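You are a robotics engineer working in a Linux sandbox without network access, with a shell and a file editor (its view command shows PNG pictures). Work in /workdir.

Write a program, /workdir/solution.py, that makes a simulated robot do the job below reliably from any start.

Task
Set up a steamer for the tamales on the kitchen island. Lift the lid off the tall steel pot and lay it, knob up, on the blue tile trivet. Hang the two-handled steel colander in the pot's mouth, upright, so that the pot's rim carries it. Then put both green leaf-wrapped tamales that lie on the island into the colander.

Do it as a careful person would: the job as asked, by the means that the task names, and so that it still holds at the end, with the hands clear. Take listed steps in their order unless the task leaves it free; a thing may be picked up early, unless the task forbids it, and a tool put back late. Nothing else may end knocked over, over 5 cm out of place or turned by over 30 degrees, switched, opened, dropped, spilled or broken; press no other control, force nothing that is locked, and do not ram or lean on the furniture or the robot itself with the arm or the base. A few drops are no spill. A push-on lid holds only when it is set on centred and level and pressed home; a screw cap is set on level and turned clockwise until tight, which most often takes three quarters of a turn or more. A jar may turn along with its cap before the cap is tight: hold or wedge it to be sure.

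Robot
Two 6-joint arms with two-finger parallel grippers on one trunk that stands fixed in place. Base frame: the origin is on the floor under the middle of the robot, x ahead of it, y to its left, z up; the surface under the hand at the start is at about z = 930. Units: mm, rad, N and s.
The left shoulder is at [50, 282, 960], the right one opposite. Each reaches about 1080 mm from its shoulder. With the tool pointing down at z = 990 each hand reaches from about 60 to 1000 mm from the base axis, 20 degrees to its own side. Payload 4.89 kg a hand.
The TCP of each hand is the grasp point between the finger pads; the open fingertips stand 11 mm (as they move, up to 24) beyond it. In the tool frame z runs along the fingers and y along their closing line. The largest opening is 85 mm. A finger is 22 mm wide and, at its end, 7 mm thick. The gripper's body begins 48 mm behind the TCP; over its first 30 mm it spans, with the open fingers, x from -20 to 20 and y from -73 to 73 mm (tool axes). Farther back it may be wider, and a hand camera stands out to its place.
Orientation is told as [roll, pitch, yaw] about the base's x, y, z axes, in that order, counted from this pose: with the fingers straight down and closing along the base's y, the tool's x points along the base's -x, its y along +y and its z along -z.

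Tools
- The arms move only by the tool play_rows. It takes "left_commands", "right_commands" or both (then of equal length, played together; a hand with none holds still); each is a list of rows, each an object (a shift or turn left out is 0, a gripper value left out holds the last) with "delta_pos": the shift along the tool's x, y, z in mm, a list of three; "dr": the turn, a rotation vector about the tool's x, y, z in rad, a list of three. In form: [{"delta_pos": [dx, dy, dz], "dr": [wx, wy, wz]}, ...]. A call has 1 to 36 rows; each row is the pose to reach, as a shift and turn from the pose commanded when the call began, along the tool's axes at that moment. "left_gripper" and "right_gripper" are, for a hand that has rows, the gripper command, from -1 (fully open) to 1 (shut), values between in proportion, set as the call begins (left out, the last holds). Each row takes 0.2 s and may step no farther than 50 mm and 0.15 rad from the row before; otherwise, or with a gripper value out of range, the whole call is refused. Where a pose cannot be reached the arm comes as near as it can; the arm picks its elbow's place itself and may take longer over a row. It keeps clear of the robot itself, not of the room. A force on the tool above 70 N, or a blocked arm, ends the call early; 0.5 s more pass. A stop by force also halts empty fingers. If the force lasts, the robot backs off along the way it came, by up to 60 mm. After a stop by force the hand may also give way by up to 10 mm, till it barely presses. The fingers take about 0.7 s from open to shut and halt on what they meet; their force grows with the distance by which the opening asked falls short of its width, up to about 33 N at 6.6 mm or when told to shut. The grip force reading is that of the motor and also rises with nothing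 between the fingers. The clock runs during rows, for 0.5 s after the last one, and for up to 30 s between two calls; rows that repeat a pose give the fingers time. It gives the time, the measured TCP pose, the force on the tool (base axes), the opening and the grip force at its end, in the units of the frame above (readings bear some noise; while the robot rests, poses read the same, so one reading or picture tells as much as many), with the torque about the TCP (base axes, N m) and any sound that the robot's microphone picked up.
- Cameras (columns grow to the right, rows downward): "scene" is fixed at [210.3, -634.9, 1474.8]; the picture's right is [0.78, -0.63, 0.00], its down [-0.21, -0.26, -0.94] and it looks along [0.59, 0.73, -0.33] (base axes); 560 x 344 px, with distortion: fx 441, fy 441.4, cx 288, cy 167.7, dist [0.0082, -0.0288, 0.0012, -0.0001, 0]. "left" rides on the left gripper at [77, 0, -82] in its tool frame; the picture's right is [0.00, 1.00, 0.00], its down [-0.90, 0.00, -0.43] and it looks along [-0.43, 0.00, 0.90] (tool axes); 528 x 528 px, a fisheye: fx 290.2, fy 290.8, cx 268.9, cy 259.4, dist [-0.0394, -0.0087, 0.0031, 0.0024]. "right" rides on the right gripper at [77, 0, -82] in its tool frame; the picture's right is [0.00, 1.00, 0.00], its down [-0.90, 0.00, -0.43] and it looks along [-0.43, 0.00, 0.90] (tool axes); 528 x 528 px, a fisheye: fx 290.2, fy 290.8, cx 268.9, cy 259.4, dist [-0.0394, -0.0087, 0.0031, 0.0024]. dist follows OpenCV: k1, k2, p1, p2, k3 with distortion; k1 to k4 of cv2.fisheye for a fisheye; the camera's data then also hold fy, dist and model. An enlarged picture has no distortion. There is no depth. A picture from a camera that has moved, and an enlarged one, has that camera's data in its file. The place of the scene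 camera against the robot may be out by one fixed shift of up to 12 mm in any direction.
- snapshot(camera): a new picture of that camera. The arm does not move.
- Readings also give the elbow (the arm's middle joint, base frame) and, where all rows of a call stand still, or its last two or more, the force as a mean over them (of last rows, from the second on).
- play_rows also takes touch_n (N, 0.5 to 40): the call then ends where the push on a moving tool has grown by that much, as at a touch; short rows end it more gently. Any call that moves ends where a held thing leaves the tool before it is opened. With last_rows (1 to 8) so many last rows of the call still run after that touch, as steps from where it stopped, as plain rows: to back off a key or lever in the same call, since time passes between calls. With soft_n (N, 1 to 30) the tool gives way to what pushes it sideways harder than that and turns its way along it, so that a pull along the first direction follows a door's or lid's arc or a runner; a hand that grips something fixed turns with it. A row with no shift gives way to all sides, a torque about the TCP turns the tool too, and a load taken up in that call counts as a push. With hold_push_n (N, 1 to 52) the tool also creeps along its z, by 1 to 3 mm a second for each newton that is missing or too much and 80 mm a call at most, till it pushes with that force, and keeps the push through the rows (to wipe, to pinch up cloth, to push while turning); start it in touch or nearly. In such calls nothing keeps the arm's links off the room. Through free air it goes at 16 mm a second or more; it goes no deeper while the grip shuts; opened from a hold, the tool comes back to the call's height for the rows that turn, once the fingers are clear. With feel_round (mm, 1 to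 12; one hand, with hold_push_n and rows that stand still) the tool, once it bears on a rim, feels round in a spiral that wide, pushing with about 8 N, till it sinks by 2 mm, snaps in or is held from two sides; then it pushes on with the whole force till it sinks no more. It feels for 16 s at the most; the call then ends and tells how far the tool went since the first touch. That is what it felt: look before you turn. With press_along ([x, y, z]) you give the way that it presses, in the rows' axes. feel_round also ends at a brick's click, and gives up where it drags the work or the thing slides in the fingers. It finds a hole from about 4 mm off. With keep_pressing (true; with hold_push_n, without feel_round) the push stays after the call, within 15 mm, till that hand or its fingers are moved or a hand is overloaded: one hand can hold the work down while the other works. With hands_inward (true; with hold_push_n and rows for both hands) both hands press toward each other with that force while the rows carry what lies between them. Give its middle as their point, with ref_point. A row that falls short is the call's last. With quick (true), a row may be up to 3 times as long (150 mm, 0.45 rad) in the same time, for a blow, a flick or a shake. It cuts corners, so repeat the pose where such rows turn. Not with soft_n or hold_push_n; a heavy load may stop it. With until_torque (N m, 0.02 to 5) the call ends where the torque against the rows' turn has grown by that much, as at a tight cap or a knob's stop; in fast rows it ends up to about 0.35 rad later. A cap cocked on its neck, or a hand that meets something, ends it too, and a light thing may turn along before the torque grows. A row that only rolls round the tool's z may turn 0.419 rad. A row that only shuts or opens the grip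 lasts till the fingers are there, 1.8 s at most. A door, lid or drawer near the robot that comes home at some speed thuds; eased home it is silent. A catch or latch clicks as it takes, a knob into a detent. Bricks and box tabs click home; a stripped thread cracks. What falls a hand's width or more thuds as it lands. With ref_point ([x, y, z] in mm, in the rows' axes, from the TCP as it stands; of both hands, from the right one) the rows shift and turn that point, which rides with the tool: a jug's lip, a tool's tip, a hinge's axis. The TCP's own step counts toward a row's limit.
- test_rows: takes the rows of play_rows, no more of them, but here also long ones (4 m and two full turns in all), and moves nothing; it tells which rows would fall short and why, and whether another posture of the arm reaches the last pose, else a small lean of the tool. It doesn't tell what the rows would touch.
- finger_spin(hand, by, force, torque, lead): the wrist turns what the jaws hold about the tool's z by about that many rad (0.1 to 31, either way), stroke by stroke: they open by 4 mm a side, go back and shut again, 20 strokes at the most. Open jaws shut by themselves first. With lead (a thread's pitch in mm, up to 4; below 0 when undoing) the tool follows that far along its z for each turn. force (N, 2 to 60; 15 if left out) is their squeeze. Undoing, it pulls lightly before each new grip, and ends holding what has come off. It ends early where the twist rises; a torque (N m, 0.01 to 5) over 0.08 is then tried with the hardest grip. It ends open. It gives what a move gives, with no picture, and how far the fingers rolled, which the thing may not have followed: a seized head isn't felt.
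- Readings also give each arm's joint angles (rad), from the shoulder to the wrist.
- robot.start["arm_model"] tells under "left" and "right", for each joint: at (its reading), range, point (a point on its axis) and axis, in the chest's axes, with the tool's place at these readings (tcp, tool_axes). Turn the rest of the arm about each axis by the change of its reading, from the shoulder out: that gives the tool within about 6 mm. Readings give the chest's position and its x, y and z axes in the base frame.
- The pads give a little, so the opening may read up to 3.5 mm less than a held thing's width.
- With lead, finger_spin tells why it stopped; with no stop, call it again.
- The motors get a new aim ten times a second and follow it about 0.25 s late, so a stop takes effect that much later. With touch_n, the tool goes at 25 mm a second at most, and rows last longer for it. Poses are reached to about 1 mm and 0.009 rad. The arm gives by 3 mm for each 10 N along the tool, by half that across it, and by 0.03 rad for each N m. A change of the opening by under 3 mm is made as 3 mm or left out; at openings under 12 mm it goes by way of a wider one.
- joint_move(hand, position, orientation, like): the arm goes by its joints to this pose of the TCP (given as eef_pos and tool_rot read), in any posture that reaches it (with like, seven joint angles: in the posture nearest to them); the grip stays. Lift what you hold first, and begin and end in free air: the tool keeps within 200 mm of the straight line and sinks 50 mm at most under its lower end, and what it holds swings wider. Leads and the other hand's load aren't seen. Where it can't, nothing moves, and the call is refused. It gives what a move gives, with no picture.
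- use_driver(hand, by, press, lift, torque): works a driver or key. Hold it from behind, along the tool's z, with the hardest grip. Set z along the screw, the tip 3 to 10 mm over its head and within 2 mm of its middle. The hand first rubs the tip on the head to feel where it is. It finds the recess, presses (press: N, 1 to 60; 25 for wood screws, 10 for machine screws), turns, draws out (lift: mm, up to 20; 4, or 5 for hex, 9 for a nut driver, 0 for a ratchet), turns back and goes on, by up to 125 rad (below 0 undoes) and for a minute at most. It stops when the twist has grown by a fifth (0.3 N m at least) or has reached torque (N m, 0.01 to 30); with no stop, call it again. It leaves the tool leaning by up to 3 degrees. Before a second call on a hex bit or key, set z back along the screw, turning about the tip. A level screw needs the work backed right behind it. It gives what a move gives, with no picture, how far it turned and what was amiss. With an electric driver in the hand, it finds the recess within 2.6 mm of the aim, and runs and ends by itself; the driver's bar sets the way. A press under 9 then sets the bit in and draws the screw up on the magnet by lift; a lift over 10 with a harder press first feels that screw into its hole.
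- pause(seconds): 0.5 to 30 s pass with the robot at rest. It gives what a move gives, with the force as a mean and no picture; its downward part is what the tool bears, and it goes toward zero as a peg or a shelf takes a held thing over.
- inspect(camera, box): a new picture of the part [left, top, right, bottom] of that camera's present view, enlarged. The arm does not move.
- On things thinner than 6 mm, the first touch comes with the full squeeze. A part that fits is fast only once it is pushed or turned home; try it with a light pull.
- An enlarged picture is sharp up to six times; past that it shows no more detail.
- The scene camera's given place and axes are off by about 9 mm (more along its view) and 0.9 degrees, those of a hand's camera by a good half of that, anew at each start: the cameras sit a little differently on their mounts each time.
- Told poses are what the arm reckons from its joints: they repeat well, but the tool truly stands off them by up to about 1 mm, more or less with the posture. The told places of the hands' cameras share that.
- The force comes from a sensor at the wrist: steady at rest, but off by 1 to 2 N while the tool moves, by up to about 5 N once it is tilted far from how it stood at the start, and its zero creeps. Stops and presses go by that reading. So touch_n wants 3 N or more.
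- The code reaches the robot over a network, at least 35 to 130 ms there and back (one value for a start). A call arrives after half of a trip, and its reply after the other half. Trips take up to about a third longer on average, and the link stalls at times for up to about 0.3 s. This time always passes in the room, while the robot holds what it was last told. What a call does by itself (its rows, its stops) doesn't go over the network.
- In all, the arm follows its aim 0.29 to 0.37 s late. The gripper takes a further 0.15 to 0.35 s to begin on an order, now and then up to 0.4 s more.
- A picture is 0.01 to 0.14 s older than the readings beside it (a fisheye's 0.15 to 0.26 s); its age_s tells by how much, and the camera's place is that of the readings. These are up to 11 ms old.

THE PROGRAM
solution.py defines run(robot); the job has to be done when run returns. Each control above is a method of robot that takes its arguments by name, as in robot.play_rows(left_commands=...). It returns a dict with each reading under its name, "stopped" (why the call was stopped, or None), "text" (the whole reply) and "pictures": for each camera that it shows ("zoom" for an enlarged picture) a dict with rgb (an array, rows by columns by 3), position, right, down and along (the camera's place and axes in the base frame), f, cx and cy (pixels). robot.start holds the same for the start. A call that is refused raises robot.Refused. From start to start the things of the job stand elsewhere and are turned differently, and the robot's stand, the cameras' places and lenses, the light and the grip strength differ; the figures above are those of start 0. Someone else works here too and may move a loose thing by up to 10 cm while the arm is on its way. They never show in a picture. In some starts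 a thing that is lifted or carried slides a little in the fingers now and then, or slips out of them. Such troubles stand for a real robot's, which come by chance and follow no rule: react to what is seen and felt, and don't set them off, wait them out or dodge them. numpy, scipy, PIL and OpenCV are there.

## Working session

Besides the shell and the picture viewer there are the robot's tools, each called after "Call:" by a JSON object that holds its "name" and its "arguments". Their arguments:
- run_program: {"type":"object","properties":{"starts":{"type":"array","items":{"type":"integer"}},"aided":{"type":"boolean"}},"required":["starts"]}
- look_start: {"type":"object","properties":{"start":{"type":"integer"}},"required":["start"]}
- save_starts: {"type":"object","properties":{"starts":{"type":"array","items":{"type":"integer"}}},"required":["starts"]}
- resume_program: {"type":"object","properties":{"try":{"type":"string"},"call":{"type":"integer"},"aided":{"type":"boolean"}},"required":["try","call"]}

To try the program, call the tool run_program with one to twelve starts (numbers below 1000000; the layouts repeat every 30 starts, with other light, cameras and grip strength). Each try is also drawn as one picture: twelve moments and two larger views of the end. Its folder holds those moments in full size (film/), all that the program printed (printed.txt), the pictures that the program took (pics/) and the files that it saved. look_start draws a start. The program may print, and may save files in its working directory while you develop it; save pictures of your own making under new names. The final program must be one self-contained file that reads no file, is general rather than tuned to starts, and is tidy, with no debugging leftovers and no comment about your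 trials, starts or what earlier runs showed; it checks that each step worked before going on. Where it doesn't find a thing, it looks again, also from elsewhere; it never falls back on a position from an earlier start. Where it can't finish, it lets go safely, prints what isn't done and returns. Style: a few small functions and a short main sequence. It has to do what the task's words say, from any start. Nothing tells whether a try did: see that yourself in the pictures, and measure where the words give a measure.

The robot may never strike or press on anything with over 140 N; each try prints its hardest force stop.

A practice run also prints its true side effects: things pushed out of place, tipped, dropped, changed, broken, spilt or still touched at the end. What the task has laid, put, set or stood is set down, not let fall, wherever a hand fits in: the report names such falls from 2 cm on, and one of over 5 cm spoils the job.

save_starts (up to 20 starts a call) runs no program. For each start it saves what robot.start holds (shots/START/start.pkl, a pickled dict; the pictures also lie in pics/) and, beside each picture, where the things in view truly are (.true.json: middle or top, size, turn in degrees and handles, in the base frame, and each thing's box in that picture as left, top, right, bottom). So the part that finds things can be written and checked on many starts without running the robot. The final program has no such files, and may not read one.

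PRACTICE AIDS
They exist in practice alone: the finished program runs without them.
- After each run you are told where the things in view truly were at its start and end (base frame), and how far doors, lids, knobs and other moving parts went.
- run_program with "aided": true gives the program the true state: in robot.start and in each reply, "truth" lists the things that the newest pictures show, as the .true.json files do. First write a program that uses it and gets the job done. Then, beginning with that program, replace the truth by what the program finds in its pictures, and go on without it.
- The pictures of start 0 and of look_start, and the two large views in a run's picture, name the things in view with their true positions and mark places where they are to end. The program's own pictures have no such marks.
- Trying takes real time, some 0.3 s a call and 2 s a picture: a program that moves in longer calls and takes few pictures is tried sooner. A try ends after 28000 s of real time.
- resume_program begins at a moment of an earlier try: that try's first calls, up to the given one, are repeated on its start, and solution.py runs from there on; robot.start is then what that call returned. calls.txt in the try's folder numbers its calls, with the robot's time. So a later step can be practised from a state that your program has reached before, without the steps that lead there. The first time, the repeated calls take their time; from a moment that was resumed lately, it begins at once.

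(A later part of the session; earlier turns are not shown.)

```bash
cd /workdir && wc -l dev/p_*.py dev/shim.py && cat dev/p_0head.py dev/p_1arm.py
```

```text
   89 dev/p_0head.py
  127 dev/p_1arm.py
  192 dev/p_2plan.py
   96 dev/p_3move.py
  206 dev/p_4see.py
  272 dev/p_5job.py
   50 dev/shim.py
 1032 total
"""Set up a steamer: lid onto the trivet, colander into the pot, both tamales into the colander.

Lengths are in mm, angles in rad. A pose is a pair (place, axes) in the base frame.
"""
from collections import Counter, namedtuple
from contextlib import suppress
from copy import copy
from itertools import combinations

import cv2
import numpy as np
from scipy.optimize import least_squares
from scipy.spatial.transform import Rotation

TABLE = 930.0
UP = np.array([0.0, 0.0, 1.0])
DOWN = np.diag([-1.0, 1.0, -1.0])
OPEN = 85.0
SIDE = {"left": 1.0, "right": -1.0}
OTHER = {"left": "right", "right": "left"}

# A thing is placed by the middle of its knob (lid), of its rim (pot, colander) or of its body.
Thing = namedtuple("Thing", "kind at axes")
STANDS = {"pot": 172.0, "lid": 48.0, "colander": 125.0, "tamal": 14.0, "trivet": 8.0, "block": 20.0}
LID_OVER_POT, COLANDER_OVER_POT = 42.0, 48.0
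SECTIONS = {
    "pot": [(0, -170), (104, -170), (104, -27), (138, -27), (104, -27), (104, 0), (109, 0)],
    "lid": [(110, -42), (60, -27), (10, -20), (18, 6), (0, 6)],
    "colander": [(0, -101), (51, -101), (74, -88), (91, -68), (102, -48), (107, -28), (111, 0), (118, 0),
                 (118, -8), (148, -8)],
    "tamal": [(70, -14), (70, 14), (0, 14)],
    "trivet": [(120, 0), (0, 0)],
    "block": [(62, -20), (62, 20), (0, 20)],
}


class Stuck(Exception):
    """A step can't go on as planned."""


# ---------------------------------------------------------------- geometry

def unit(v):
    return v / np.maximum(np.linalg.norm(v, axis=-1, keepdims=True), 1e-9)


def dot(a, b):
    return (a * b).sum(-1)


def apply(axes, v):
    return (axes @ np.asarray(v, float)[..., None])[..., 0]


def heading(angle):
    return np.stack([np.cos(angle), np.sin(angle), np.zeros_like(angle)], -1)


def euler(order, *angles):
    """Rotations about the moving axes named in `order`, for whole arrays of angles."""
    a = np.stack(np.broadcast_arrays(*angles), -1).astype(float)
    return Rotation.from_euler(order, a.reshape(-1, len(order))).as_matrix().reshape(a.shape[:-1] + (3, 3))


def leaning(toward, lean, spin=0.0, roll=0.0):
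    """Tool axes with the fingers leaning toward a heading; with no spin the camera is on the upper side."""
    return euler("ZYZ", toward, -np.asarray(lean), np.pi + np.asarray(spin)) @ euler("X", roll) @ DOWN


def grid(*values):
    return [g.ravel() for g in np.meshgrid(*values, indexing="ij")]


def degrees(start, stop, step):
    return np.radians(np.arange(start, stop + 1e-6, step))


def gap(a, b):
    return float(np.linalg.norm((a - b)[:2]))


def yaw(thing):
    return float(np.arctan2(thing.axes[1, 0], thing.axes[0, 0]))


def tilt(thing):
    return float(np.arccos(np.clip(thing.axes[2, 2], -1, 1)))


# ---------------------------------------------------------------- the arms' reach and clearance

BASE = np.array([60.0, 420.0, 960.0])
UPPER, FORE, OFFSET, WRIST, HAND = 425.0, 392.0, 134.0, 100.0, 242.0
LOW = np.array([-2.96, -1.65, 0.03, -1.15, 0.3, -3.054])
HIGH = np.array([2.96, 1.95, 2.6, 4.76, 2.84, 3.054])


def joints_for(hand, p, R):
    """Joint angles (elbow up) for tool poses, and the reach that is to spare. The right arm mirrors the left."""
    mirror = np.array([1.0, SIDE[hand], 1.0])
    x, z = R[..., 0] * mirror, R[..., 2] * mirror
    wrist = p * mirror - HAND * z - BASE
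    aside = np.arcsin(np.minimum(OFFSET / np.hypot(wrist[..., 0], wrist[..., 1]), 1))
    plane = np.arctan2(wrist[..., 1], wrist[..., 0]) + aside
    ahead, across = heading(plane), heading(plane + np.pi / 2)
    link = unit(np.cross(z, across))
    out, high = dot(wrist - WRIST * link, ahead), (wrist - WRIST * link)[..., 2]
    span = np.hypot(out, high)
    bend = np.arccos(np.clip((span ** 2 - UPPER ** 2 - FORE ** 2) / (2 * UPPER * FORE), -1, 1))
    swing = np.arctan2(out, high) - np.arctan2(FORE * np.sin(bend), UPPER + FORE * np.cos(bend))
    pitch = swing + bend + np.arctan2(link[..., 2], dot(link, ahead))
    side = np.arccos(np.clip(-dot(z, across), -1, 1))
    spin = np.arctan2(-dot(x, np.cross(link, z)), -dot(x, link))
    return np.stack([-plane, swing, bend, pitch, side, spin], -1), UPPER + FORE - span


def posture(hand, q):
    """The tool's pose at joint angles, and the corners of the arm from the shoulder to the wrist."""
    mirror = np.array([1.0, SIDE[hand], 1.0])
    plane, swing, bend, pitch, side, spin = np.moveaxis(q, -1, 0)
    across = heading(np.pi / 2 - plane)
    elbow = BASE + UPPER * euler("ZY", -plane, swing)[..., 2]
    end = elbow + FORE * euler("ZY", -plane, swing + bend)[..., 2]
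    frame = euler("ZY", -plane, swing + bend - pitch)
    R = frame @ euler("XZ", side - np.pi / 2, spin) @ DOWN
    knuckle, link = end - OFFSET * across, frame[..., 0]
    corners = [BASE - 138 * across, elbow - 138 * across, elbow, end, end + 15 * across,
               knuckle, knuckle - 20 * link, knuckle + WRIST * link]
    p = corners[-1] + HAND * R[..., 2]
    return p * mirror, mirror[:, None] * R * mirror, np.stack(corners, -2) * mirror


def reach_heading(hand, at):
    """The heading from an arm's shoulder to a place."""
    return np.arctan2(at[1] - SIDE[hand] * BASE[1], at[0] - BASE[0])


def fingertip(opening):
    return 24.0 - 13.0 * (opening / OPEN) ** 2


def finger_balls(opening):
    """Balls (x, y, z, radius in the tool's frame) that cover both fingers."""
    y, z = opening / 2, fingertip(opening)
    root, knee = np.array([0, y + 14, z - 45, 17]), np.array([0, 52 + 0.12 * opening, -72 - 0.2 * opening, 16])
    one = np.array([(6, y + 4, z - 4, 5), (-6, y + 4, z - 4, 5), (0, y + 5, z - 20, 11), root, (root + knee) / 2, knee])
    return np.vstack([one, one * [1, -1, 1, 1]])


BODY_BALLS = np.array([(0, 0, -70, 24), (0, 22, -80, 22), (0, -22, -80, 22), (84, 0, -102, 25), (55, 0, -117, 10)]
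                      + [(0, 0, z, 40) for z in range(-115, -280, -26)]
                      + [(-47, y, z, 11) for y in (-7, 7) for z in (-88, -104, -120)], float)
LINK_BALLS = [(0, t, 60) for t in (0.45, 0.6, 0.75, 0.9)] + [(1, t, 64) for t in (0, 0.5, 1)] \
    + [(2, t, 58) for t in np.arange(0.14, 1, 0.14)] + [(k, t, 50) for k in (4, 6) for t in (0, 0.5, 1)]


def placed(balls, p, R):
    """Balls that ride with a pose, in the frame in which that pose is given."""
    centres = p[..., None, :] + balls[:, :3] @ np.swapaxes(R, -1, -2)
    return np.concatenate([centres, np.broadcast_to(balls[:, 3:], centres.shape[:-1] + (1,))], -1)


def arm_balls(hand, q):
    p, R, corners = posture(hand, q)
    first, part, radius = (np.array(v) for v in zip(*LINK_BALLS))
    centres = corners[..., first, :] * (1 - part[:, None]) + corners[..., first + 1, :] * part[:, None]
    links = np.concatenate([centres, np.broadcast_to(radius[:, None], centres.shape[:-1] + (1,))], -1)
    return np.concatenate([links, placed(BODY_BALLS, p, R)], -2)


def lookout(hand):
    """Where a hand waits, out of the other's way and with the island in view."""
    return np.array([480.0, 400.0 * SIDE[hand], 1400.0]), leaning(-0.6 * SIDE[hand], 0.95)


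def apart(balls, others):
    """How far balls keep outside of the distance at which the robot stops for its own other arm."""
    least = np.full(balls.shape[:-2], np.inf)
    for other in others:
        least = np.minimum(least, (np.linalg.norm(balls[..., :3] - other[:3], axis=-1) - balls[..., 3] - other[3]).min(-1))
    return least - 42


def distance_map(section):
    sheet = np.ones((800, 400), np.uint8)
    cv2.polylines(sheet, [np.array(section, np.int32) + np.array([0, 400], np.int32)], False, 0)
    return cv2.distanceTransform(sheet, cv2.DIST_L2, cv2.DIST_MASK_PRECISE)


DISTANCE = {kind: distance_map(section) for kind, section in SECTIONS.items()}


def clearance(balls, things):
    """The least distance from balls to things, each taken as its section turned about its axis."""
    least = np.full(balls.shape[:-2], 200.0)
    for thing in things:
        v = (balls[..., :3] - thing.at) @ thing.axes
        rows = np.clip(v[..., 2] + 400.5, 0, 799).astype(int)
        cols = np.minimum(np.hypot(v[..., 0], v[..., 1]) + 0.5, 399).astype(int)
        least = np.minimum(least, (DISTANCE[thing.kind][rows, cols] - balls[..., 3]).min(-1))
    return least


def room(hand, p, R, opening, things):
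    """The least margin of paths (poses along the last axis) to the reach, the joints' ends and the things."""
    q, spare = joints_for(hand, p, R)
    margin = np.minimum(spare - 3, 300 * (np.minimum(q - LOW, HIGH - q).min(-1) - 0.03)).min(-1)
    margin[np.abs(np.diff(q, axis=-2)).max((-1, -2)) > 1.5] = -100
    ok = margin > 0
    arm, fingers = arm_balls(hand, q[ok]), placed(finger_balls(opening), p[ok], R[ok])
    free = np.minimum(clearance(np.concatenate([arm, fingers], -2), things) - 2,
                      (arm[..., 2] - arm[..., 3]).min(-1) - TABLE - 5)
    margin[ok] = np.minimum(margin[ok], free.min(-1))
    return margin
```

```bash
cd /workdir && cat dev/p_2plan.py dev/p_3move.py
```

```text
# ---------------------------------------------------------------- grips, resting places and plans

# Grips are tool poses in a thing's frame. Ways are a thing's poses from the way in to where it rests.
Grips = namedtuple("Grips", "at axes cost")
Ways = namedtuple("Ways", "at axes cost")
Plan = namedtuple("Plan", "score hand thing take put")
# Openings to go in with, to ask for in turn and to let go with; the widths that a good grip reads;
# how far above its place a touch still counts as setting the thing down.
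Handling = namedtuple("Handling", "enter squeeze release widths short")
HANDLING = {"lid": Handling(75.0, [0.0], 62.0, (30, 42), 12.0),
            "colander": Handling(44.0, [0.0], 34.0, (2, 12), 14.0),
            "tamal": Handling(OPEN, [66.6, 63.5], 80.0, (58, 74), 25.0)}


def hoop(radius, z, size, n=16):
    return np.c_[radius * heading(np.arange(n) * 2 * np.pi / n) + z * UP, np.full(n, size)]


LOAD = {"lid": hoop(102, -39, 9),
        "colander": np.vstack([hoop(140, -6, 10), hoop(88, -52, 14), hoop(52, -117, 8)]),
        "tamal": np.array([(x, y, 0, 14) for x in (-51, 0, 51) for y in (-21, 21)], float)}


def lid_grips():
    toward, lean = grid(degrees(0, 350, 10), degrees(30, 72, 6))
    axes = leaning(toward, lean)
    return Grips(1.5 * UP - 8 * axes[..., 2], axes, 5 * lean)


def colander_grips():
    """Across the wall, clear of the handles, so deep that the flange lies behind the pads."""
    toward, spin, skew = grid(np.r_[degrees(40, 140, 10), degrees(220, 320, 10)], [-np.pi / 2, np.pi / 2],
                              degrees(0, 20, 10))
    axes = leaning(toward, np.radians(16), spin) @ euler("Y", -skew)
    return Grips(20 * axes[..., 2] - 113 * heading(toward) - UP, axes, 25 * skew)


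def tamal_grips():
    """Across the middle, with the fingertips just off the table; a little askew where the arm needs that."""
    lean, skew, roll = grid(degrees(-10, 62, 6), degrees(-8, 8, 4), degrees(-4, 4, 4))
    axes = euler("ZX", skew, roll) @ leaning(0, lean)
    high = fingertip(64) * np.cos(lean) + 11 * np.abs(np.sin(lean)) + 42 * np.abs(np.sin(roll)) - 11
    back = np.minimum(high / np.cos(lean), 10)[:, None] * axes[..., 2] * [1, 1, 0]
    return Grips(high[:, None] * UP - back, axes, 70 * np.abs(roll) + 50 * np.abs(skew) + 3 * np.abs(lean - 0.3))


GRIPS = {"lid": lid_grips(), "colander": colander_grips(), "tamal": tamal_grips()}
ENOUGH = 12.0
WAY_IN = np.array([1.0, 0.65, 0.3, 0.0])


def ways_to(at, axes, entry, cost, tip=0.0):
    """Straight ways from `at + entry` to `at`; `tip` is a rotation vector that the thing loses on the way."""
    tips = WAY_IN[:, None] * (tip + np.zeros_like(entry))[:, None]
    tipped = Rotation.from_rotvec(tips.reshape(-1, 3)).as_matrix().reshape(tips.shape + (3,))
    return Ways(np.reshape(at, (-1, 1, 3)) + WAY_IN[:, None] * entry[:, None], tipped @ axes[:, None], cost)


def onto(at, yaws):
    return ways_to(at, euler("Z", yaws), np.tile(50 * UP, (len(yaws), 1)), np.zeros(len(yaws)))


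def onto_trivet(trivet):
    return onto(trivet.at + STANDS["lid"] * UP, degrees(0, 350, 10))


def into_pot(pot):
    """Straight down; or, where the pot is far, from nearer by and foot first."""
    spin, back, cant = grid(degrees(0, 350, 10), [0, 25, 50], degrees(0, 4, 4))
    entry = (110 - 0.1 * back)[:, None] * UP - back[:, None] * [1, 0, 0]
    return ways_to(pot.at + COLANDER_OVER_POT * UP, euler("YZ", -cant, spin), entry, 0.08 * back + 90 * cant,
                   np.radians(0.3 * back)[:, None] * [0, -1, 0])


def into_colander(colander, inside):
    """Onto the bowl's floor or the tamal that lies there; a little short of that where the arm can't get so deep."""
    spin, slope, bank, short, back = grid(degrees(-75, 75, 15), degrees(-20, 10, 10), degrees(-15, 15, 15),
                                          np.arange(0, 33, 8), [0, 30])
    depth = 72 - 26 * inside
    axes = euler("ZYX", spin, slope, bank)
    at = colander.at - depth * axes[..., 2] + short[:, None] * UP
    entry = (depth + 38 - short)[:, None] * UP - back[:, None] * heading(spin)
    return ways_to(at, axes, entry, 0.8 * short + 15 * np.abs(slope) + 20 * np.abs(bank) + 0.05 * back)


def paths(p, R, shifts):
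    """Poses shifted step by step, with the steps along the last axis."""
    p = np.stack([p + shift for shift in shifts], -2)
    return p, np.broadcast_to(R[..., None, :, :], p.shape + (3,)).copy()


def take_paths(thing, grips):
    """The tool's stand-off, grip and first lift."""
    p, R = thing.at + apply(thing.axes, grips.at), thing.axes @ grips.axes
    return paths(p, R, [15 * UP - 55 * R[..., 2], 0, 30 * UP - [10, 0, 0]])


def put_paths(at, axes, grips):
    """The tool's poses for each grip along each way, and last the pose that it draws back to."""
    p, R = at + apply(axes, grips.at[:, None, None]), axes @ grips.axes[:, None, None]
    out = p[..., -1:, :] - 65 * R[..., -1:, :, 2] - [8, 0, 0]
    return np.concatenate([p, out], -2), np.concatenate([R, R[..., -1:, :, :]], -3)


def plan_move(hand, thing, ways, things, held=None):
    """The best plan for one hand to take a thing, or go on with the grip `held`, and set it down by one of the ways."""
    grips, handling = held or GRIPS[thing.kind], HANDLING[thing.kind]
    take = take_paths(thing, grips)
    joints = joints_for(hand, *take)[0]
    waiting = arm_balls(OTHER[hand], joints_for(OTHER[hand], *lookout(OTHER[hand]))[0])
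    free = np.minimum(room(hand, *take, handling.enter, things), apart(arm_balls(hand, joints), waiting).min(-1))
    free = np.full(1, ENOUGH) if held else np.minimum(free, ENOUGH)
    keep = np.argsort(grips.cost - free)[:30]
    keep = keep[free[keep] > 0]
    grips, plan = Grips(*(v[keep] for v in grips)), Plan(-np.inf, hand, thing, None, None)
    for some in np.array_split(np.argsort(ways.cost), len(ways.cost) // 150 + 1):
        at, axes, cost = (v[some] for v in ways)
        if not len(keep) or plan.score > (free[keep] - grips.cost).max() - cost[0] - 1:
            break
        p, R = put_paths(at, axes, grips)
        margin = np.minimum(free[keep, None], room(hand, p, R, handling.release, things))
        margin = np.minimum(margin, clearance(placed(LOAD[thing.kind], at[:, :2], axes[:, :2]), things).min(-1))
        swing = np.abs(joints_for(hand, p[:, :, 0], R[:, :, 0])[0] - joints[keep, None, -1]).max(-1)
        score = margin - grips.cost[:, None] - cost - swing - 8 * np.maximum(swing - (0 if held else 2), 0)
        score[margin <= 0] = -np.inf
        g, k = np.unravel_index(score.argmax(), score.shape)
        if score[g, k] > plan.score:
            plan = Plan(score[g, k], hand, thing, list(zip(take[0][keep[g]], take[1][keep[g]])), list(zip(p[g, k], R[g, k])))
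    return plan


def either_way(thing):
    return [thing, thing._replace(axes=thing.axes * [-1, -1, 1])] if thing.kind == "tamal" else [thing]


def best_plan(thing, ways, things, setbacks):
    """The best plan of either hand; a hand that has had setbacks counts for less."""
    plans = (plan_move(hand, end, ways, things) for hand in SIDE for end in either_way(thing))
    return max(plans, key=lambda plan: plan.score - 5 * setbacks[plan.hand] ** 2)


def plan_turning(tamal, things):
    """A hand and a path for its shut fingers that push a tamal round by one end, to where it is easier to grip."""
    options = []
    for start, side, turn in zip(*grid(yaw(tamal) + np.array([0, np.pi]), [-1, 1], degrees(20, 80, 15))):
        pivot, sweep = tamal.at - 80 * heading(start), start + side * np.linspace(0.22, -turn, 8)
        after = Thing("tamal", pivot + 80 * heading(sweep[-1]), euler("Z", sweep[-1]))
        if after.at[1] < min(tamal.at[1], -230) or clearance(placed(LOAD["tamal"], after.at, after.axes), things) < 15:
            continue
        tips = pivot + 130 * heading(sweep) + 46 * side * heading(sweep + np.pi / 2)
        tips = np.vstack([tips[0] + 45 * UP, tips, tips[-2] + 45 * UP])
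        for hand in SIDE:
            toward, lean = grid(reach_heading(hand, tamal.at) + degrees(-40, 40, 10), degrees(18, 60, 6))
            R = np.repeat(leaning(toward, lean)[:, None], len(tips), 1)
            p = tips - fingertip(0) * R[..., 2] + (11 * np.sin(lean) - 10)[:, None, None] * UP
            margin = np.minimum(room(hand, p, R, 0.0, things), ENOUGH)
            k = np.argmax(margin - lean)
            if margin[k] > 0:
                ease = max(room(hand, *take_paths(end, GRIPS["tamal"]), OPEN, things).max() for end in either_way(after))
                options.append((min(ease, 30) + 0.3 * margin[k] - 5 * turn - 15 * lean[k], hand, list(zip(p[k], R[k]))))
    if not options:
        raise Stuck("no arm reaches the tamal")
    return max(options, key=lambda option: option[0])[1:]


def route(hand, start, goal, riding, things, other_arm):
    """Poses along a path through the joints that arches over the things, and swerves where that isn't enough."""
    a, b = joints_for(hand, *start)[0], joints_for(hand, *goal)[0]
    arch = np.stack(grid(*[[0, 0.06, 0.13, 0.22, 0.33, 0.46]] * 2))[..., None] * [0, -1, 0, -1, 0, 0]
    chance = np.random.default_rng(0)
    best, least = None, np.inf
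    for swerve in np.r_[0, np.repeat([0.08, 0.16, 0.3], 4)]:
        out, back = arch + swerve * chance.normal(size=arch.shape)
        corners = np.broadcast_arrays(a, a + out, b + back, b)
        q = np.concatenate([np.linspace(u, v, n, axis=1) for u, v, n in zip(corners, corners[1:], (12, 40, 12))], 1)
        p, R, _ = posture(hand, q)
        balls = np.concatenate([arm_balls(hand, q), placed(riding, p, R)], -2)
        free = np.minimum(clearance(balls, things), (balls[..., 2] - balls[..., 3]).min(-1) - TABLE)
        free = np.minimum(free, apart(balls, other_arm))
        cost = (np.maximum(55 - free, 0) ** 2).mean(-1) + 100 * (np.linalg.norm(out, axis=-1) + np.linalg.norm(back, axis=-1))
        ends = min(free[0, 0], free[0, -1])
        cost += 200 * np.maximum(min(ends, 15) - free.min(-1), 0)
        cost[(free.min(-1) < min(4, ends - 2)) | ((q < LOW) | (q > HIGH)).any((1, 2))] = np.inf
        if cost.min() < least:
            best, least = list(zip(p[cost.argmin()], R[cost.argmin()])), cost.min()
        if least < 1200:
            break
    if best is None:
        raise Stuck(f"no free way for the {hand} arm")
    return best


# ---------------------------------------------------------------- moving the arms

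def turn_between(a, b):
    return Rotation.from_matrix(b @ a.T).as_rotvec()


def pace(poses, mm):
    """Evenly spaced poses along a path, at most `mm` apart (and turning in proportion)."""
    turns = [turn_between(a[1], b[1]) for a, b in zip(poses, poses[1:])]
    steps = [max(np.linalg.norm(b[0] - a[0]) / mm, np.linalg.norm(turn) / min(0.13, mm / 250), 1e-6)
             for a, b, turn in zip(poses, poses[1:], turns)]
    marks = np.r_[0, np.cumsum(steps)]
    paced = []
    for s in np.interp(np.linspace(0, marks[-1], int(marks[-1]) + 2)[1:], marks, np.arange(len(marks))):
        k = min(int(s), len(turns) - 1)
        paced.append((poses[k][0] + (s - k) * (poses[k + 1][0] - poses[k][0]),
                      Rotation.from_rotvec((s - k) * turns[k]).as_matrix() @ poses[k][1]))
    return paced


class Arm:
    """One arm, with its latest readings and what it holds."""

    def __init__(self, robot, hand):
        self.robot, self.hand, self.readings = robot, hand, robot.start
        self.load, self.asked = None, OPEN

    def read(self, name):
        return self.readings[f"{self.hand}_{name}"]

    def pose(self):
        return np.array(self.read("eef_pos"), float), Rotation.from_euler("xyz", self.read("tool_rot")).as_matrix() @ DOWN

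    def balls(self):
        arm = arm_balls(self.hand, joints_for(self.hand, *self.pose())[0])
        return np.vstack([arm, placed(finger_balls(self.read("width")), *self.pose())])

    def play(self, poses, opening=None, **options):
        """Play the poses as rows; returns why that was stopped, or None."""
        if opening is not None:
            self.asked = opening
            options[f"{self.hand}_gripper"] = 1 - 2 * opening / OPEN
        for first in range(0, len(poses), 36):
            p, R = self.pose()
            rows = [{"delta_pos": ((at - p) @ R).tolist(), "dr": (turn_between(R, axes) @ R).tolist()}
                    for at, axes in poses[first:first + 36]]
            self.readings = self.robot.play_rows(**{f"{self.hand}_commands": rows}, **options)
            if self.readings["stopped"]:
                return self.readings["stopped"]
        return None

    def follow(self, poses, mm=40.0, opening=None, **options):
        return self.play(pace([self.pose()] + list(poses), mm), opening, **options)

    def go(self, poses, mm=40.0, opening=None, **options):
        """Follow a path that has to be free."""
        stopped = self.follow(poses, mm, opening, **options)
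        if stopped or np.linalg.norm(self.pose()[0] - poses[-1][0]) > 10:
            raise Stuck(f"The {self.hand} arm did not get there: {stopped or 'it fell short'}")

    def grip(self, opening):
        """Set the fingers and wait till they stand still."""
        self.play([self.pose()] * 4, opening)
        for _ in range(5):
            before = self.read("width")
            self.play([self.pose()])
            if abs(self.read("width") - before) < 0.5:
                break

    def squeeze(self, kind):
        """Shut the fingers step by step, no harder than the thing needs."""
        for opening in HANDLING[kind].squeeze:
            if opening < self.asked and self.read("finger_force") < 10:
                self.grip(opening)

    def release(self, kind):
        self.grip(max(self.asked, HANDLING[kind].release))
        self.load = None

    def take_over(self, thing):
        """Note that a thing with this pose rides with the tool."""
        p, R = self.pose()
        self.load = Thing(thing.kind, (thing.at - p) @ R, R.T @ thing.axes)

    def carried(self):
        p, R = self.pose()
        return Thing(self.load.kind, p + R @ self.load.at, R @ self.load.axes)

    def grip_on_load(self):
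        return Grips(-(self.load.at @ self.load.axes)[None], self.load.axes.T[None], np.zeros(1))

    def holds(self, kind):
        least, most = HANDLING[kind].widths
        return least <= self.read("width") <= most and self.read("finger_force") > 1.5
```

```bash
cd /workdir && cat dev/p_4see.py
```

```text
# ---------------------------------------------------------------- pictures

EDGE = 0.06
ISLAND = np.stack(grid(np.arange(360, 1130, 8.0), np.arange(-440, 620, 8.0), TABLE), -1)


class View:
    """A hand camera's picture. `error` says how the camera truly sits: a shift and a turn in its own axes."""

    def __init__(self, picture, error):
        self.picture = picture
        axes = np.c_[picture["right"], picture["down"], picture["along"]]
        self.at = picture["position"] + axes @ error[:3]
        self.axes = axes @ Rotation.from_rotvec(error[3:]).as_matrix()
        self.lens = np.array([[picture["f"], 0, picture["cx"]], [0, picture["fy"], picture["cy"]], [0, 0, 1]])

    def pixels(self, points):
        x, y, z = ((points.reshape(-1, 3) - self.at) @ self.axes).T.astype(np.float32)
        off = np.sqrt(x * x + y * y) + 1e-6
        angle = np.minimum(np.arctan2(off, z), 1.6)
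        scale = angle * np.polyval(np.r_[self.picture["dist"][::-1], 1].astype(np.float32), angle ** 2) / off
        (fx, _, cx), (_, fy, cy), _ = self.lens.astype(np.float32)
        return np.stack([cx + fx * scale * x, cy + fy * scale * y], -1).reshape(points.shape[:-1] + (2,))

    def on_table(self, pixels):
        rays = cv2.fisheye.undistortPoints(pixels[:, None].astype(float), self.lens, self.picture["dist"])[:, 0]
        rays = np.c_[rays, np.ones(len(rays))] @ self.axes.T
        return self.at + rays * (TABLE - self.at[2]) / rays[:, 2:]


def read_off(sheet, pixels):
    flat = cv2.remap(sheet, pixels.reshape(len(pixels), -1, 2), None, cv2.INTER_LINEAR)
    return flat.reshape(pixels.shape[:-1] + sheet.shape[2:])


def same_grain(views):
    """The pixels at which two views show the same spots of the island's top."""
    x, y = np.meshgrid(np.arange(380, 1100, 1.5), np.arange(-400, 700, 1.5))
    top = np.dstack([x, y, np.full(x.shape, TABLE)])
    greys = [np.log(read_off(view.picture["rgb"].mean(-1, np.float32), view.pixels(top)) + 10) for view in views]
    a, b = (np.clip(cv2.GaussianBlur(grey, None, 1.5) - cv2.GaussianBlur(grey, None, 8), -0.2, 0.2) for grey in greys)
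    spots = []
    for row, col in zip(*grid(*(np.arange(40, n - 40, 24) for n in x.shape))):
        match = cv2.matchTemplate(b[row - 40:row + 41, col - 40:col + 41], a[row - 20:row + 21, col - 20:col + 21],
                                  cv2.TM_CCOEFF_NORMED)
        _, peak, _, (u, v) = cv2.minMaxLoc(match)
        if 0.6 < peak < 1 and 0 < min(u, v) and max(u, v) < 40:
            spots.append((top[row, col], top[row + v - 20, col + u - 20]))
    return [view.pixels(np.reshape(spots, (-1, 2, 3))[:, k]) for k, view in enumerate(views)]


def calibrate(pictures):
    """How a hand's camera truly sits: the error with which its pictures from several poses agree best."""
    usual = np.repeat([3.0, 0.005], 3)
    pairs = [(pair, same_grain([View(picture, np.zeros(6)) for picture in pair])) for pair in combinations(pictures, 2)]

    def misfit(error):
        gaps = [View(a, usual * error).on_table(u) - View(b, usual * error).on_table(v)
                for (a, b), (u, v) in pairs if len(u) > 20]
        return np.concatenate([error] + gaps, axis=None)

    return usual * least_squares(misfit, least_squares(misfit, np.zeros(6), loss="soft_l1").x, loss="cauchy").x


class Sight(View):
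    """A view with maps of its edges and colours, and of where the robot's balls leave the room in the clear."""

    def __init__(self, picture, error, balls):
        super().__init__(picture, error)
        self.clear = np.zeros(picture["rgb"].shape[:2], np.float32)
        cv2.circle(self.clear, (round(picture["cx"]), round(picture["cy"])), round(1.04 * picture["f"]), 1, -1)
        for ball, (u, v) in zip(balls, self.pixels(balls[:, :3])):
            ray = ball[:3] - self.at
            if ray @ self.axes[:, 2] > ball[3]:
                size = 1.15 * picture["f"] * np.arcsin(ball[3] / np.linalg.norm(ray))
                cv2.circle(self.clear, (round(u), round(v)), round(size), 0, -1)
        light = np.log(cv2.GaussianBlur(picture["rgb"].astype(np.float32), None, 0.7) + 8)
        slope = (cv2.Sobel(light, -1, 1, 0) + 1j * cv2.Sobel(light, -1, 0, 1)) / 8
        edge = (slope ** 2).mean(-1) / ((np.abs(slope) ** 2).mean(-1) + EDGE ** 2)
        top = self.pixels(ISLAND[None])
        r, g, b = np.moveaxis(light - np.median(read_off(light, top)[read_off(self.clear, top) > 0.5], 0), -1, 0)
        bright = np.maximum(g + 2 * (g - b) - 1.05, 1.5 * (light[..., 1] - np.log(185)))
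        yellow = np.clip(5 * bright, 0, 1) * np.clip(10 * (g - b - 0.1), 0, 1)
        self.maps = {"edge": np.dstack([edge.real, edge.imag]), "yellow": yellow,
                     "green": np.clip(5 * np.minimum(g - b + 1.7 * (g - r) - 0.12, 2 * (g - b)), 0, 1) * (1 - yellow),
                     "blue": np.clip(6 * (b - r - 0.34), 0, 1)}

    def past(self, things):
        """The same sight without the parts that these things fill."""
        sight = copy(self)
        sight.clear = self.clear.copy()
        for thing in things:
            shell = np.concatenate([ring(radius, z) for radius, z in SECTIONS[thing.kind] if radius < 125])
            cv2.fillConvexPoly(sight.clear, cv2.convexHull(self.pixels(thing.at + shell @ thing.axes.T).astype(np.int32)), 0)
        return sight

    def blurred(self, name, pixels):
        """A map, blurred; what is hidden shows no edge and may have any colour."""
        sheet = self.maps[name].copy()
        sheet[self.clear == 0] = 0 if name == "edge" else 0.3
        return cv2.GaussianBlur(sheet, None, pixels)


# ---------------------------------------------------------------- finding things

def ring(radius, z, n=40):
    return radius * heading(np.linspace(0, 2 * np.pi, n + 1)) + z * UP


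def handles(root, bar, half, z):
    corners = np.array([(root, -half, z), (bar - 3, -half, z), (bar, -half / 2, z), (bar, half / 2, z),
                        (bar - 3, half, z), (root, half, z)])
    one = np.transpose([np.interp(np.linspace(0, 5, 11), range(6), v) for v in corners.T])
    return one, one * [-1, 1, 1]


def strokes(*lines):
    """Both ends of each short piece of some lines."""
    return np.concatenate([np.stack([line[:-1], line[1:]], 1) for line in lines])


def patch(x, y):
    """Pairs of points, inside and outside of a rectangle's sides."""
    steps = list(zip(*grid(np.linspace(-0.8, 0.8, 5), [1.5, 6.0, 16.0], [-1, 1])))
    return np.array([[(a * x, s * (y - d), 0), (a * x, s * (y + d), 0)] for a, d, s in steps]
                    + [[(s * (x - d), a * y, 0), (s * (x + d), a * y, 0)] for a, d, s in steps])


# The map in which a thing shows, its outline, and the least likeness at which it counts as seen.
LOOKS = {"pot": ("edge", strokes(ring(103, -5), ring(107, 0)), 0.3),
         "lid": ("edge", strokes(ring(110.5, -42.5, 64), ring(18, 0, 20)), 0.3),
         "colander": ("edge", strokes(ring(112, -5.5), ring(119, -1), ring(58, -105, 20), *handles(122, 147, 31, -4)), 0.3),
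         "tamal": ("green", patch(64, 35), 0.35),
         "trivet": ("blue", patch(85, 85), 0.35),
         "block": ("yellow", patch(52, 33), 0.25)}


def likeness(sights, kind, at, axes, blur=0.7):
    """How well each sight shows a thing's edges or colour at each of these poses, from 0 to about 1."""
    name, pairs, _ = LOOKS[kind]
    points = at[:, None, None] + (pairs.reshape(-1, 3) @ np.swapaxes(axes, -1, -2)).reshape(-1, len(pairs), 2, 3)
    scores = []
    for sight in sights:
        sheet = sight.blurred(name, blur * sight.lens[0, 0] / np.linalg.norm(at.mean(0) - sight.at))
        pixels = sight.pixels(points)
        if name == "edge":
            u, v = np.moveaxis(pixels[:, :, 1] - pixels[:, :, 0], -1, 0)
            edge = read_off(sheet, (pixels[:, :, 1] + pixels[:, :, 0]) / 2)
            scores.append(((edge[..., 0] * (v * v - u * u) - edge[..., 1] * 2 * u * v) / (u * u + v * v + 1e-6)).mean(-1))
        else:
            scores.append(-np.diff(read_off(sheet, pixels)).mean((-1, -2)))
    return np.array(scores)


def evidence(sights, thing):
    """How surely a thing is at its pose: its likeness over the parts that are in the clear."""
    points = (thing.at + LOOKS[thing.kind][1] @ thing.axes.T)[None]
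    clear = np.array([read_off(sight.clear, sight.pixels(points)).mean() for sight in sights])
    scores = likeness(sights, thing.kind, thing.at[None], thing.axes[None])[:, 0]
    return scores.sum() / max(clear.sum(), 0.6)


def is_seen(sights, thing):
    return evidence(sights, thing) > LOOKS[thing.kind][2]


def fit(sights, thing, shift, turn):
    """A thing's pose, refined by a narrowing search from a doubt in each of its shifts and turns."""
    chance, doubt = np.random.default_rng(0), np.r_[shift * np.ones(3), turn * np.ones(3)]
    mean, spread = np.zeros(6), np.eye(6)
    for blur in np.geomspace(1 + 0.4 * doubt[0], 0.7, 12):
        tries = chance.multivariate_normal(mean, spread, 300)
        turns = Rotation.from_rotvec(tries[:, 3:] * doubt[3:]).as_matrix()
        scores = likeness(sights, thing.kind, thing.at + tries[:, :3] * doubt[:3], turns @ thing.axes, blur).sum(0)
        best = tries[np.argsort(0.002 * dot(tries, tries) - scores)[:30]]
        mean, spread = best.mean(0), 1.1 * np.cov(best.T) + 0.15 * spread
    return Thing(thing.kind, thing.at + mean[:3] * doubt[:3], Rotation.from_rotvec(mean[3:] * doubt[3:]).as_matrix() @ thing.axes)


def best_yaw(sights, thing):
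    axes = thing.axes @ euler("Z", degrees(-90, 87, 3))
    return thing._replace(axes=axes[likeness(sights, thing.kind, np.tile(thing.at, (len(axes), 1)), axes, 2.0).sum(0).argmax()])


def find(sights, kind, z, near=None):
    """All level things of a kind at a height, the surest first; on the whole island, or near a place."""
    name = LOOKS[kind][0]
    places = ISLAND + (z - TABLE) * UP
    if near is not None:
        places = places[np.hypot(*(places - near)[:, :2].T) < 130]
    if name != "edge":
        places = places[np.max([read_off(s.maps[name] * s.clear, s.pixels(places[None]))[0] for s in sights], 0) > 0.4]
    if not len(places):
        return []
    yaws = euler("Z", [0.0] if name == "edge" else degrees(0, 165, 15))
    scores = np.array([likeness(sights, kind, places, axes[None], 4.0).sum(0) for axes in yaws])
    found, least = [], 0.4 * scores.max()
    while scores.max() > least and len(found) < 3:
        k, n = np.unravel_index(scores.argmax(), scores.shape)
        thing = fit(sights, Thing(kind, places[n], yaws[k]), [6, 6, 0], [0, 0, 0.12])
        found.append(fit(sights, best_yaw(sights, thing), [2, 2, 0], [0, 0, 0.04]))
        scores[:, np.linalg.norm(places - places[n], axis=-1) < 70] = 0
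    found = sorted((thing for thing in found if is_seen(sights, thing)), key=lambda thing: -evidence(sights, thing))
    return [thing for k, thing in enumerate(found) if all(gap(thing.at, surer.at) > 65 for surer in found[:k])]
```

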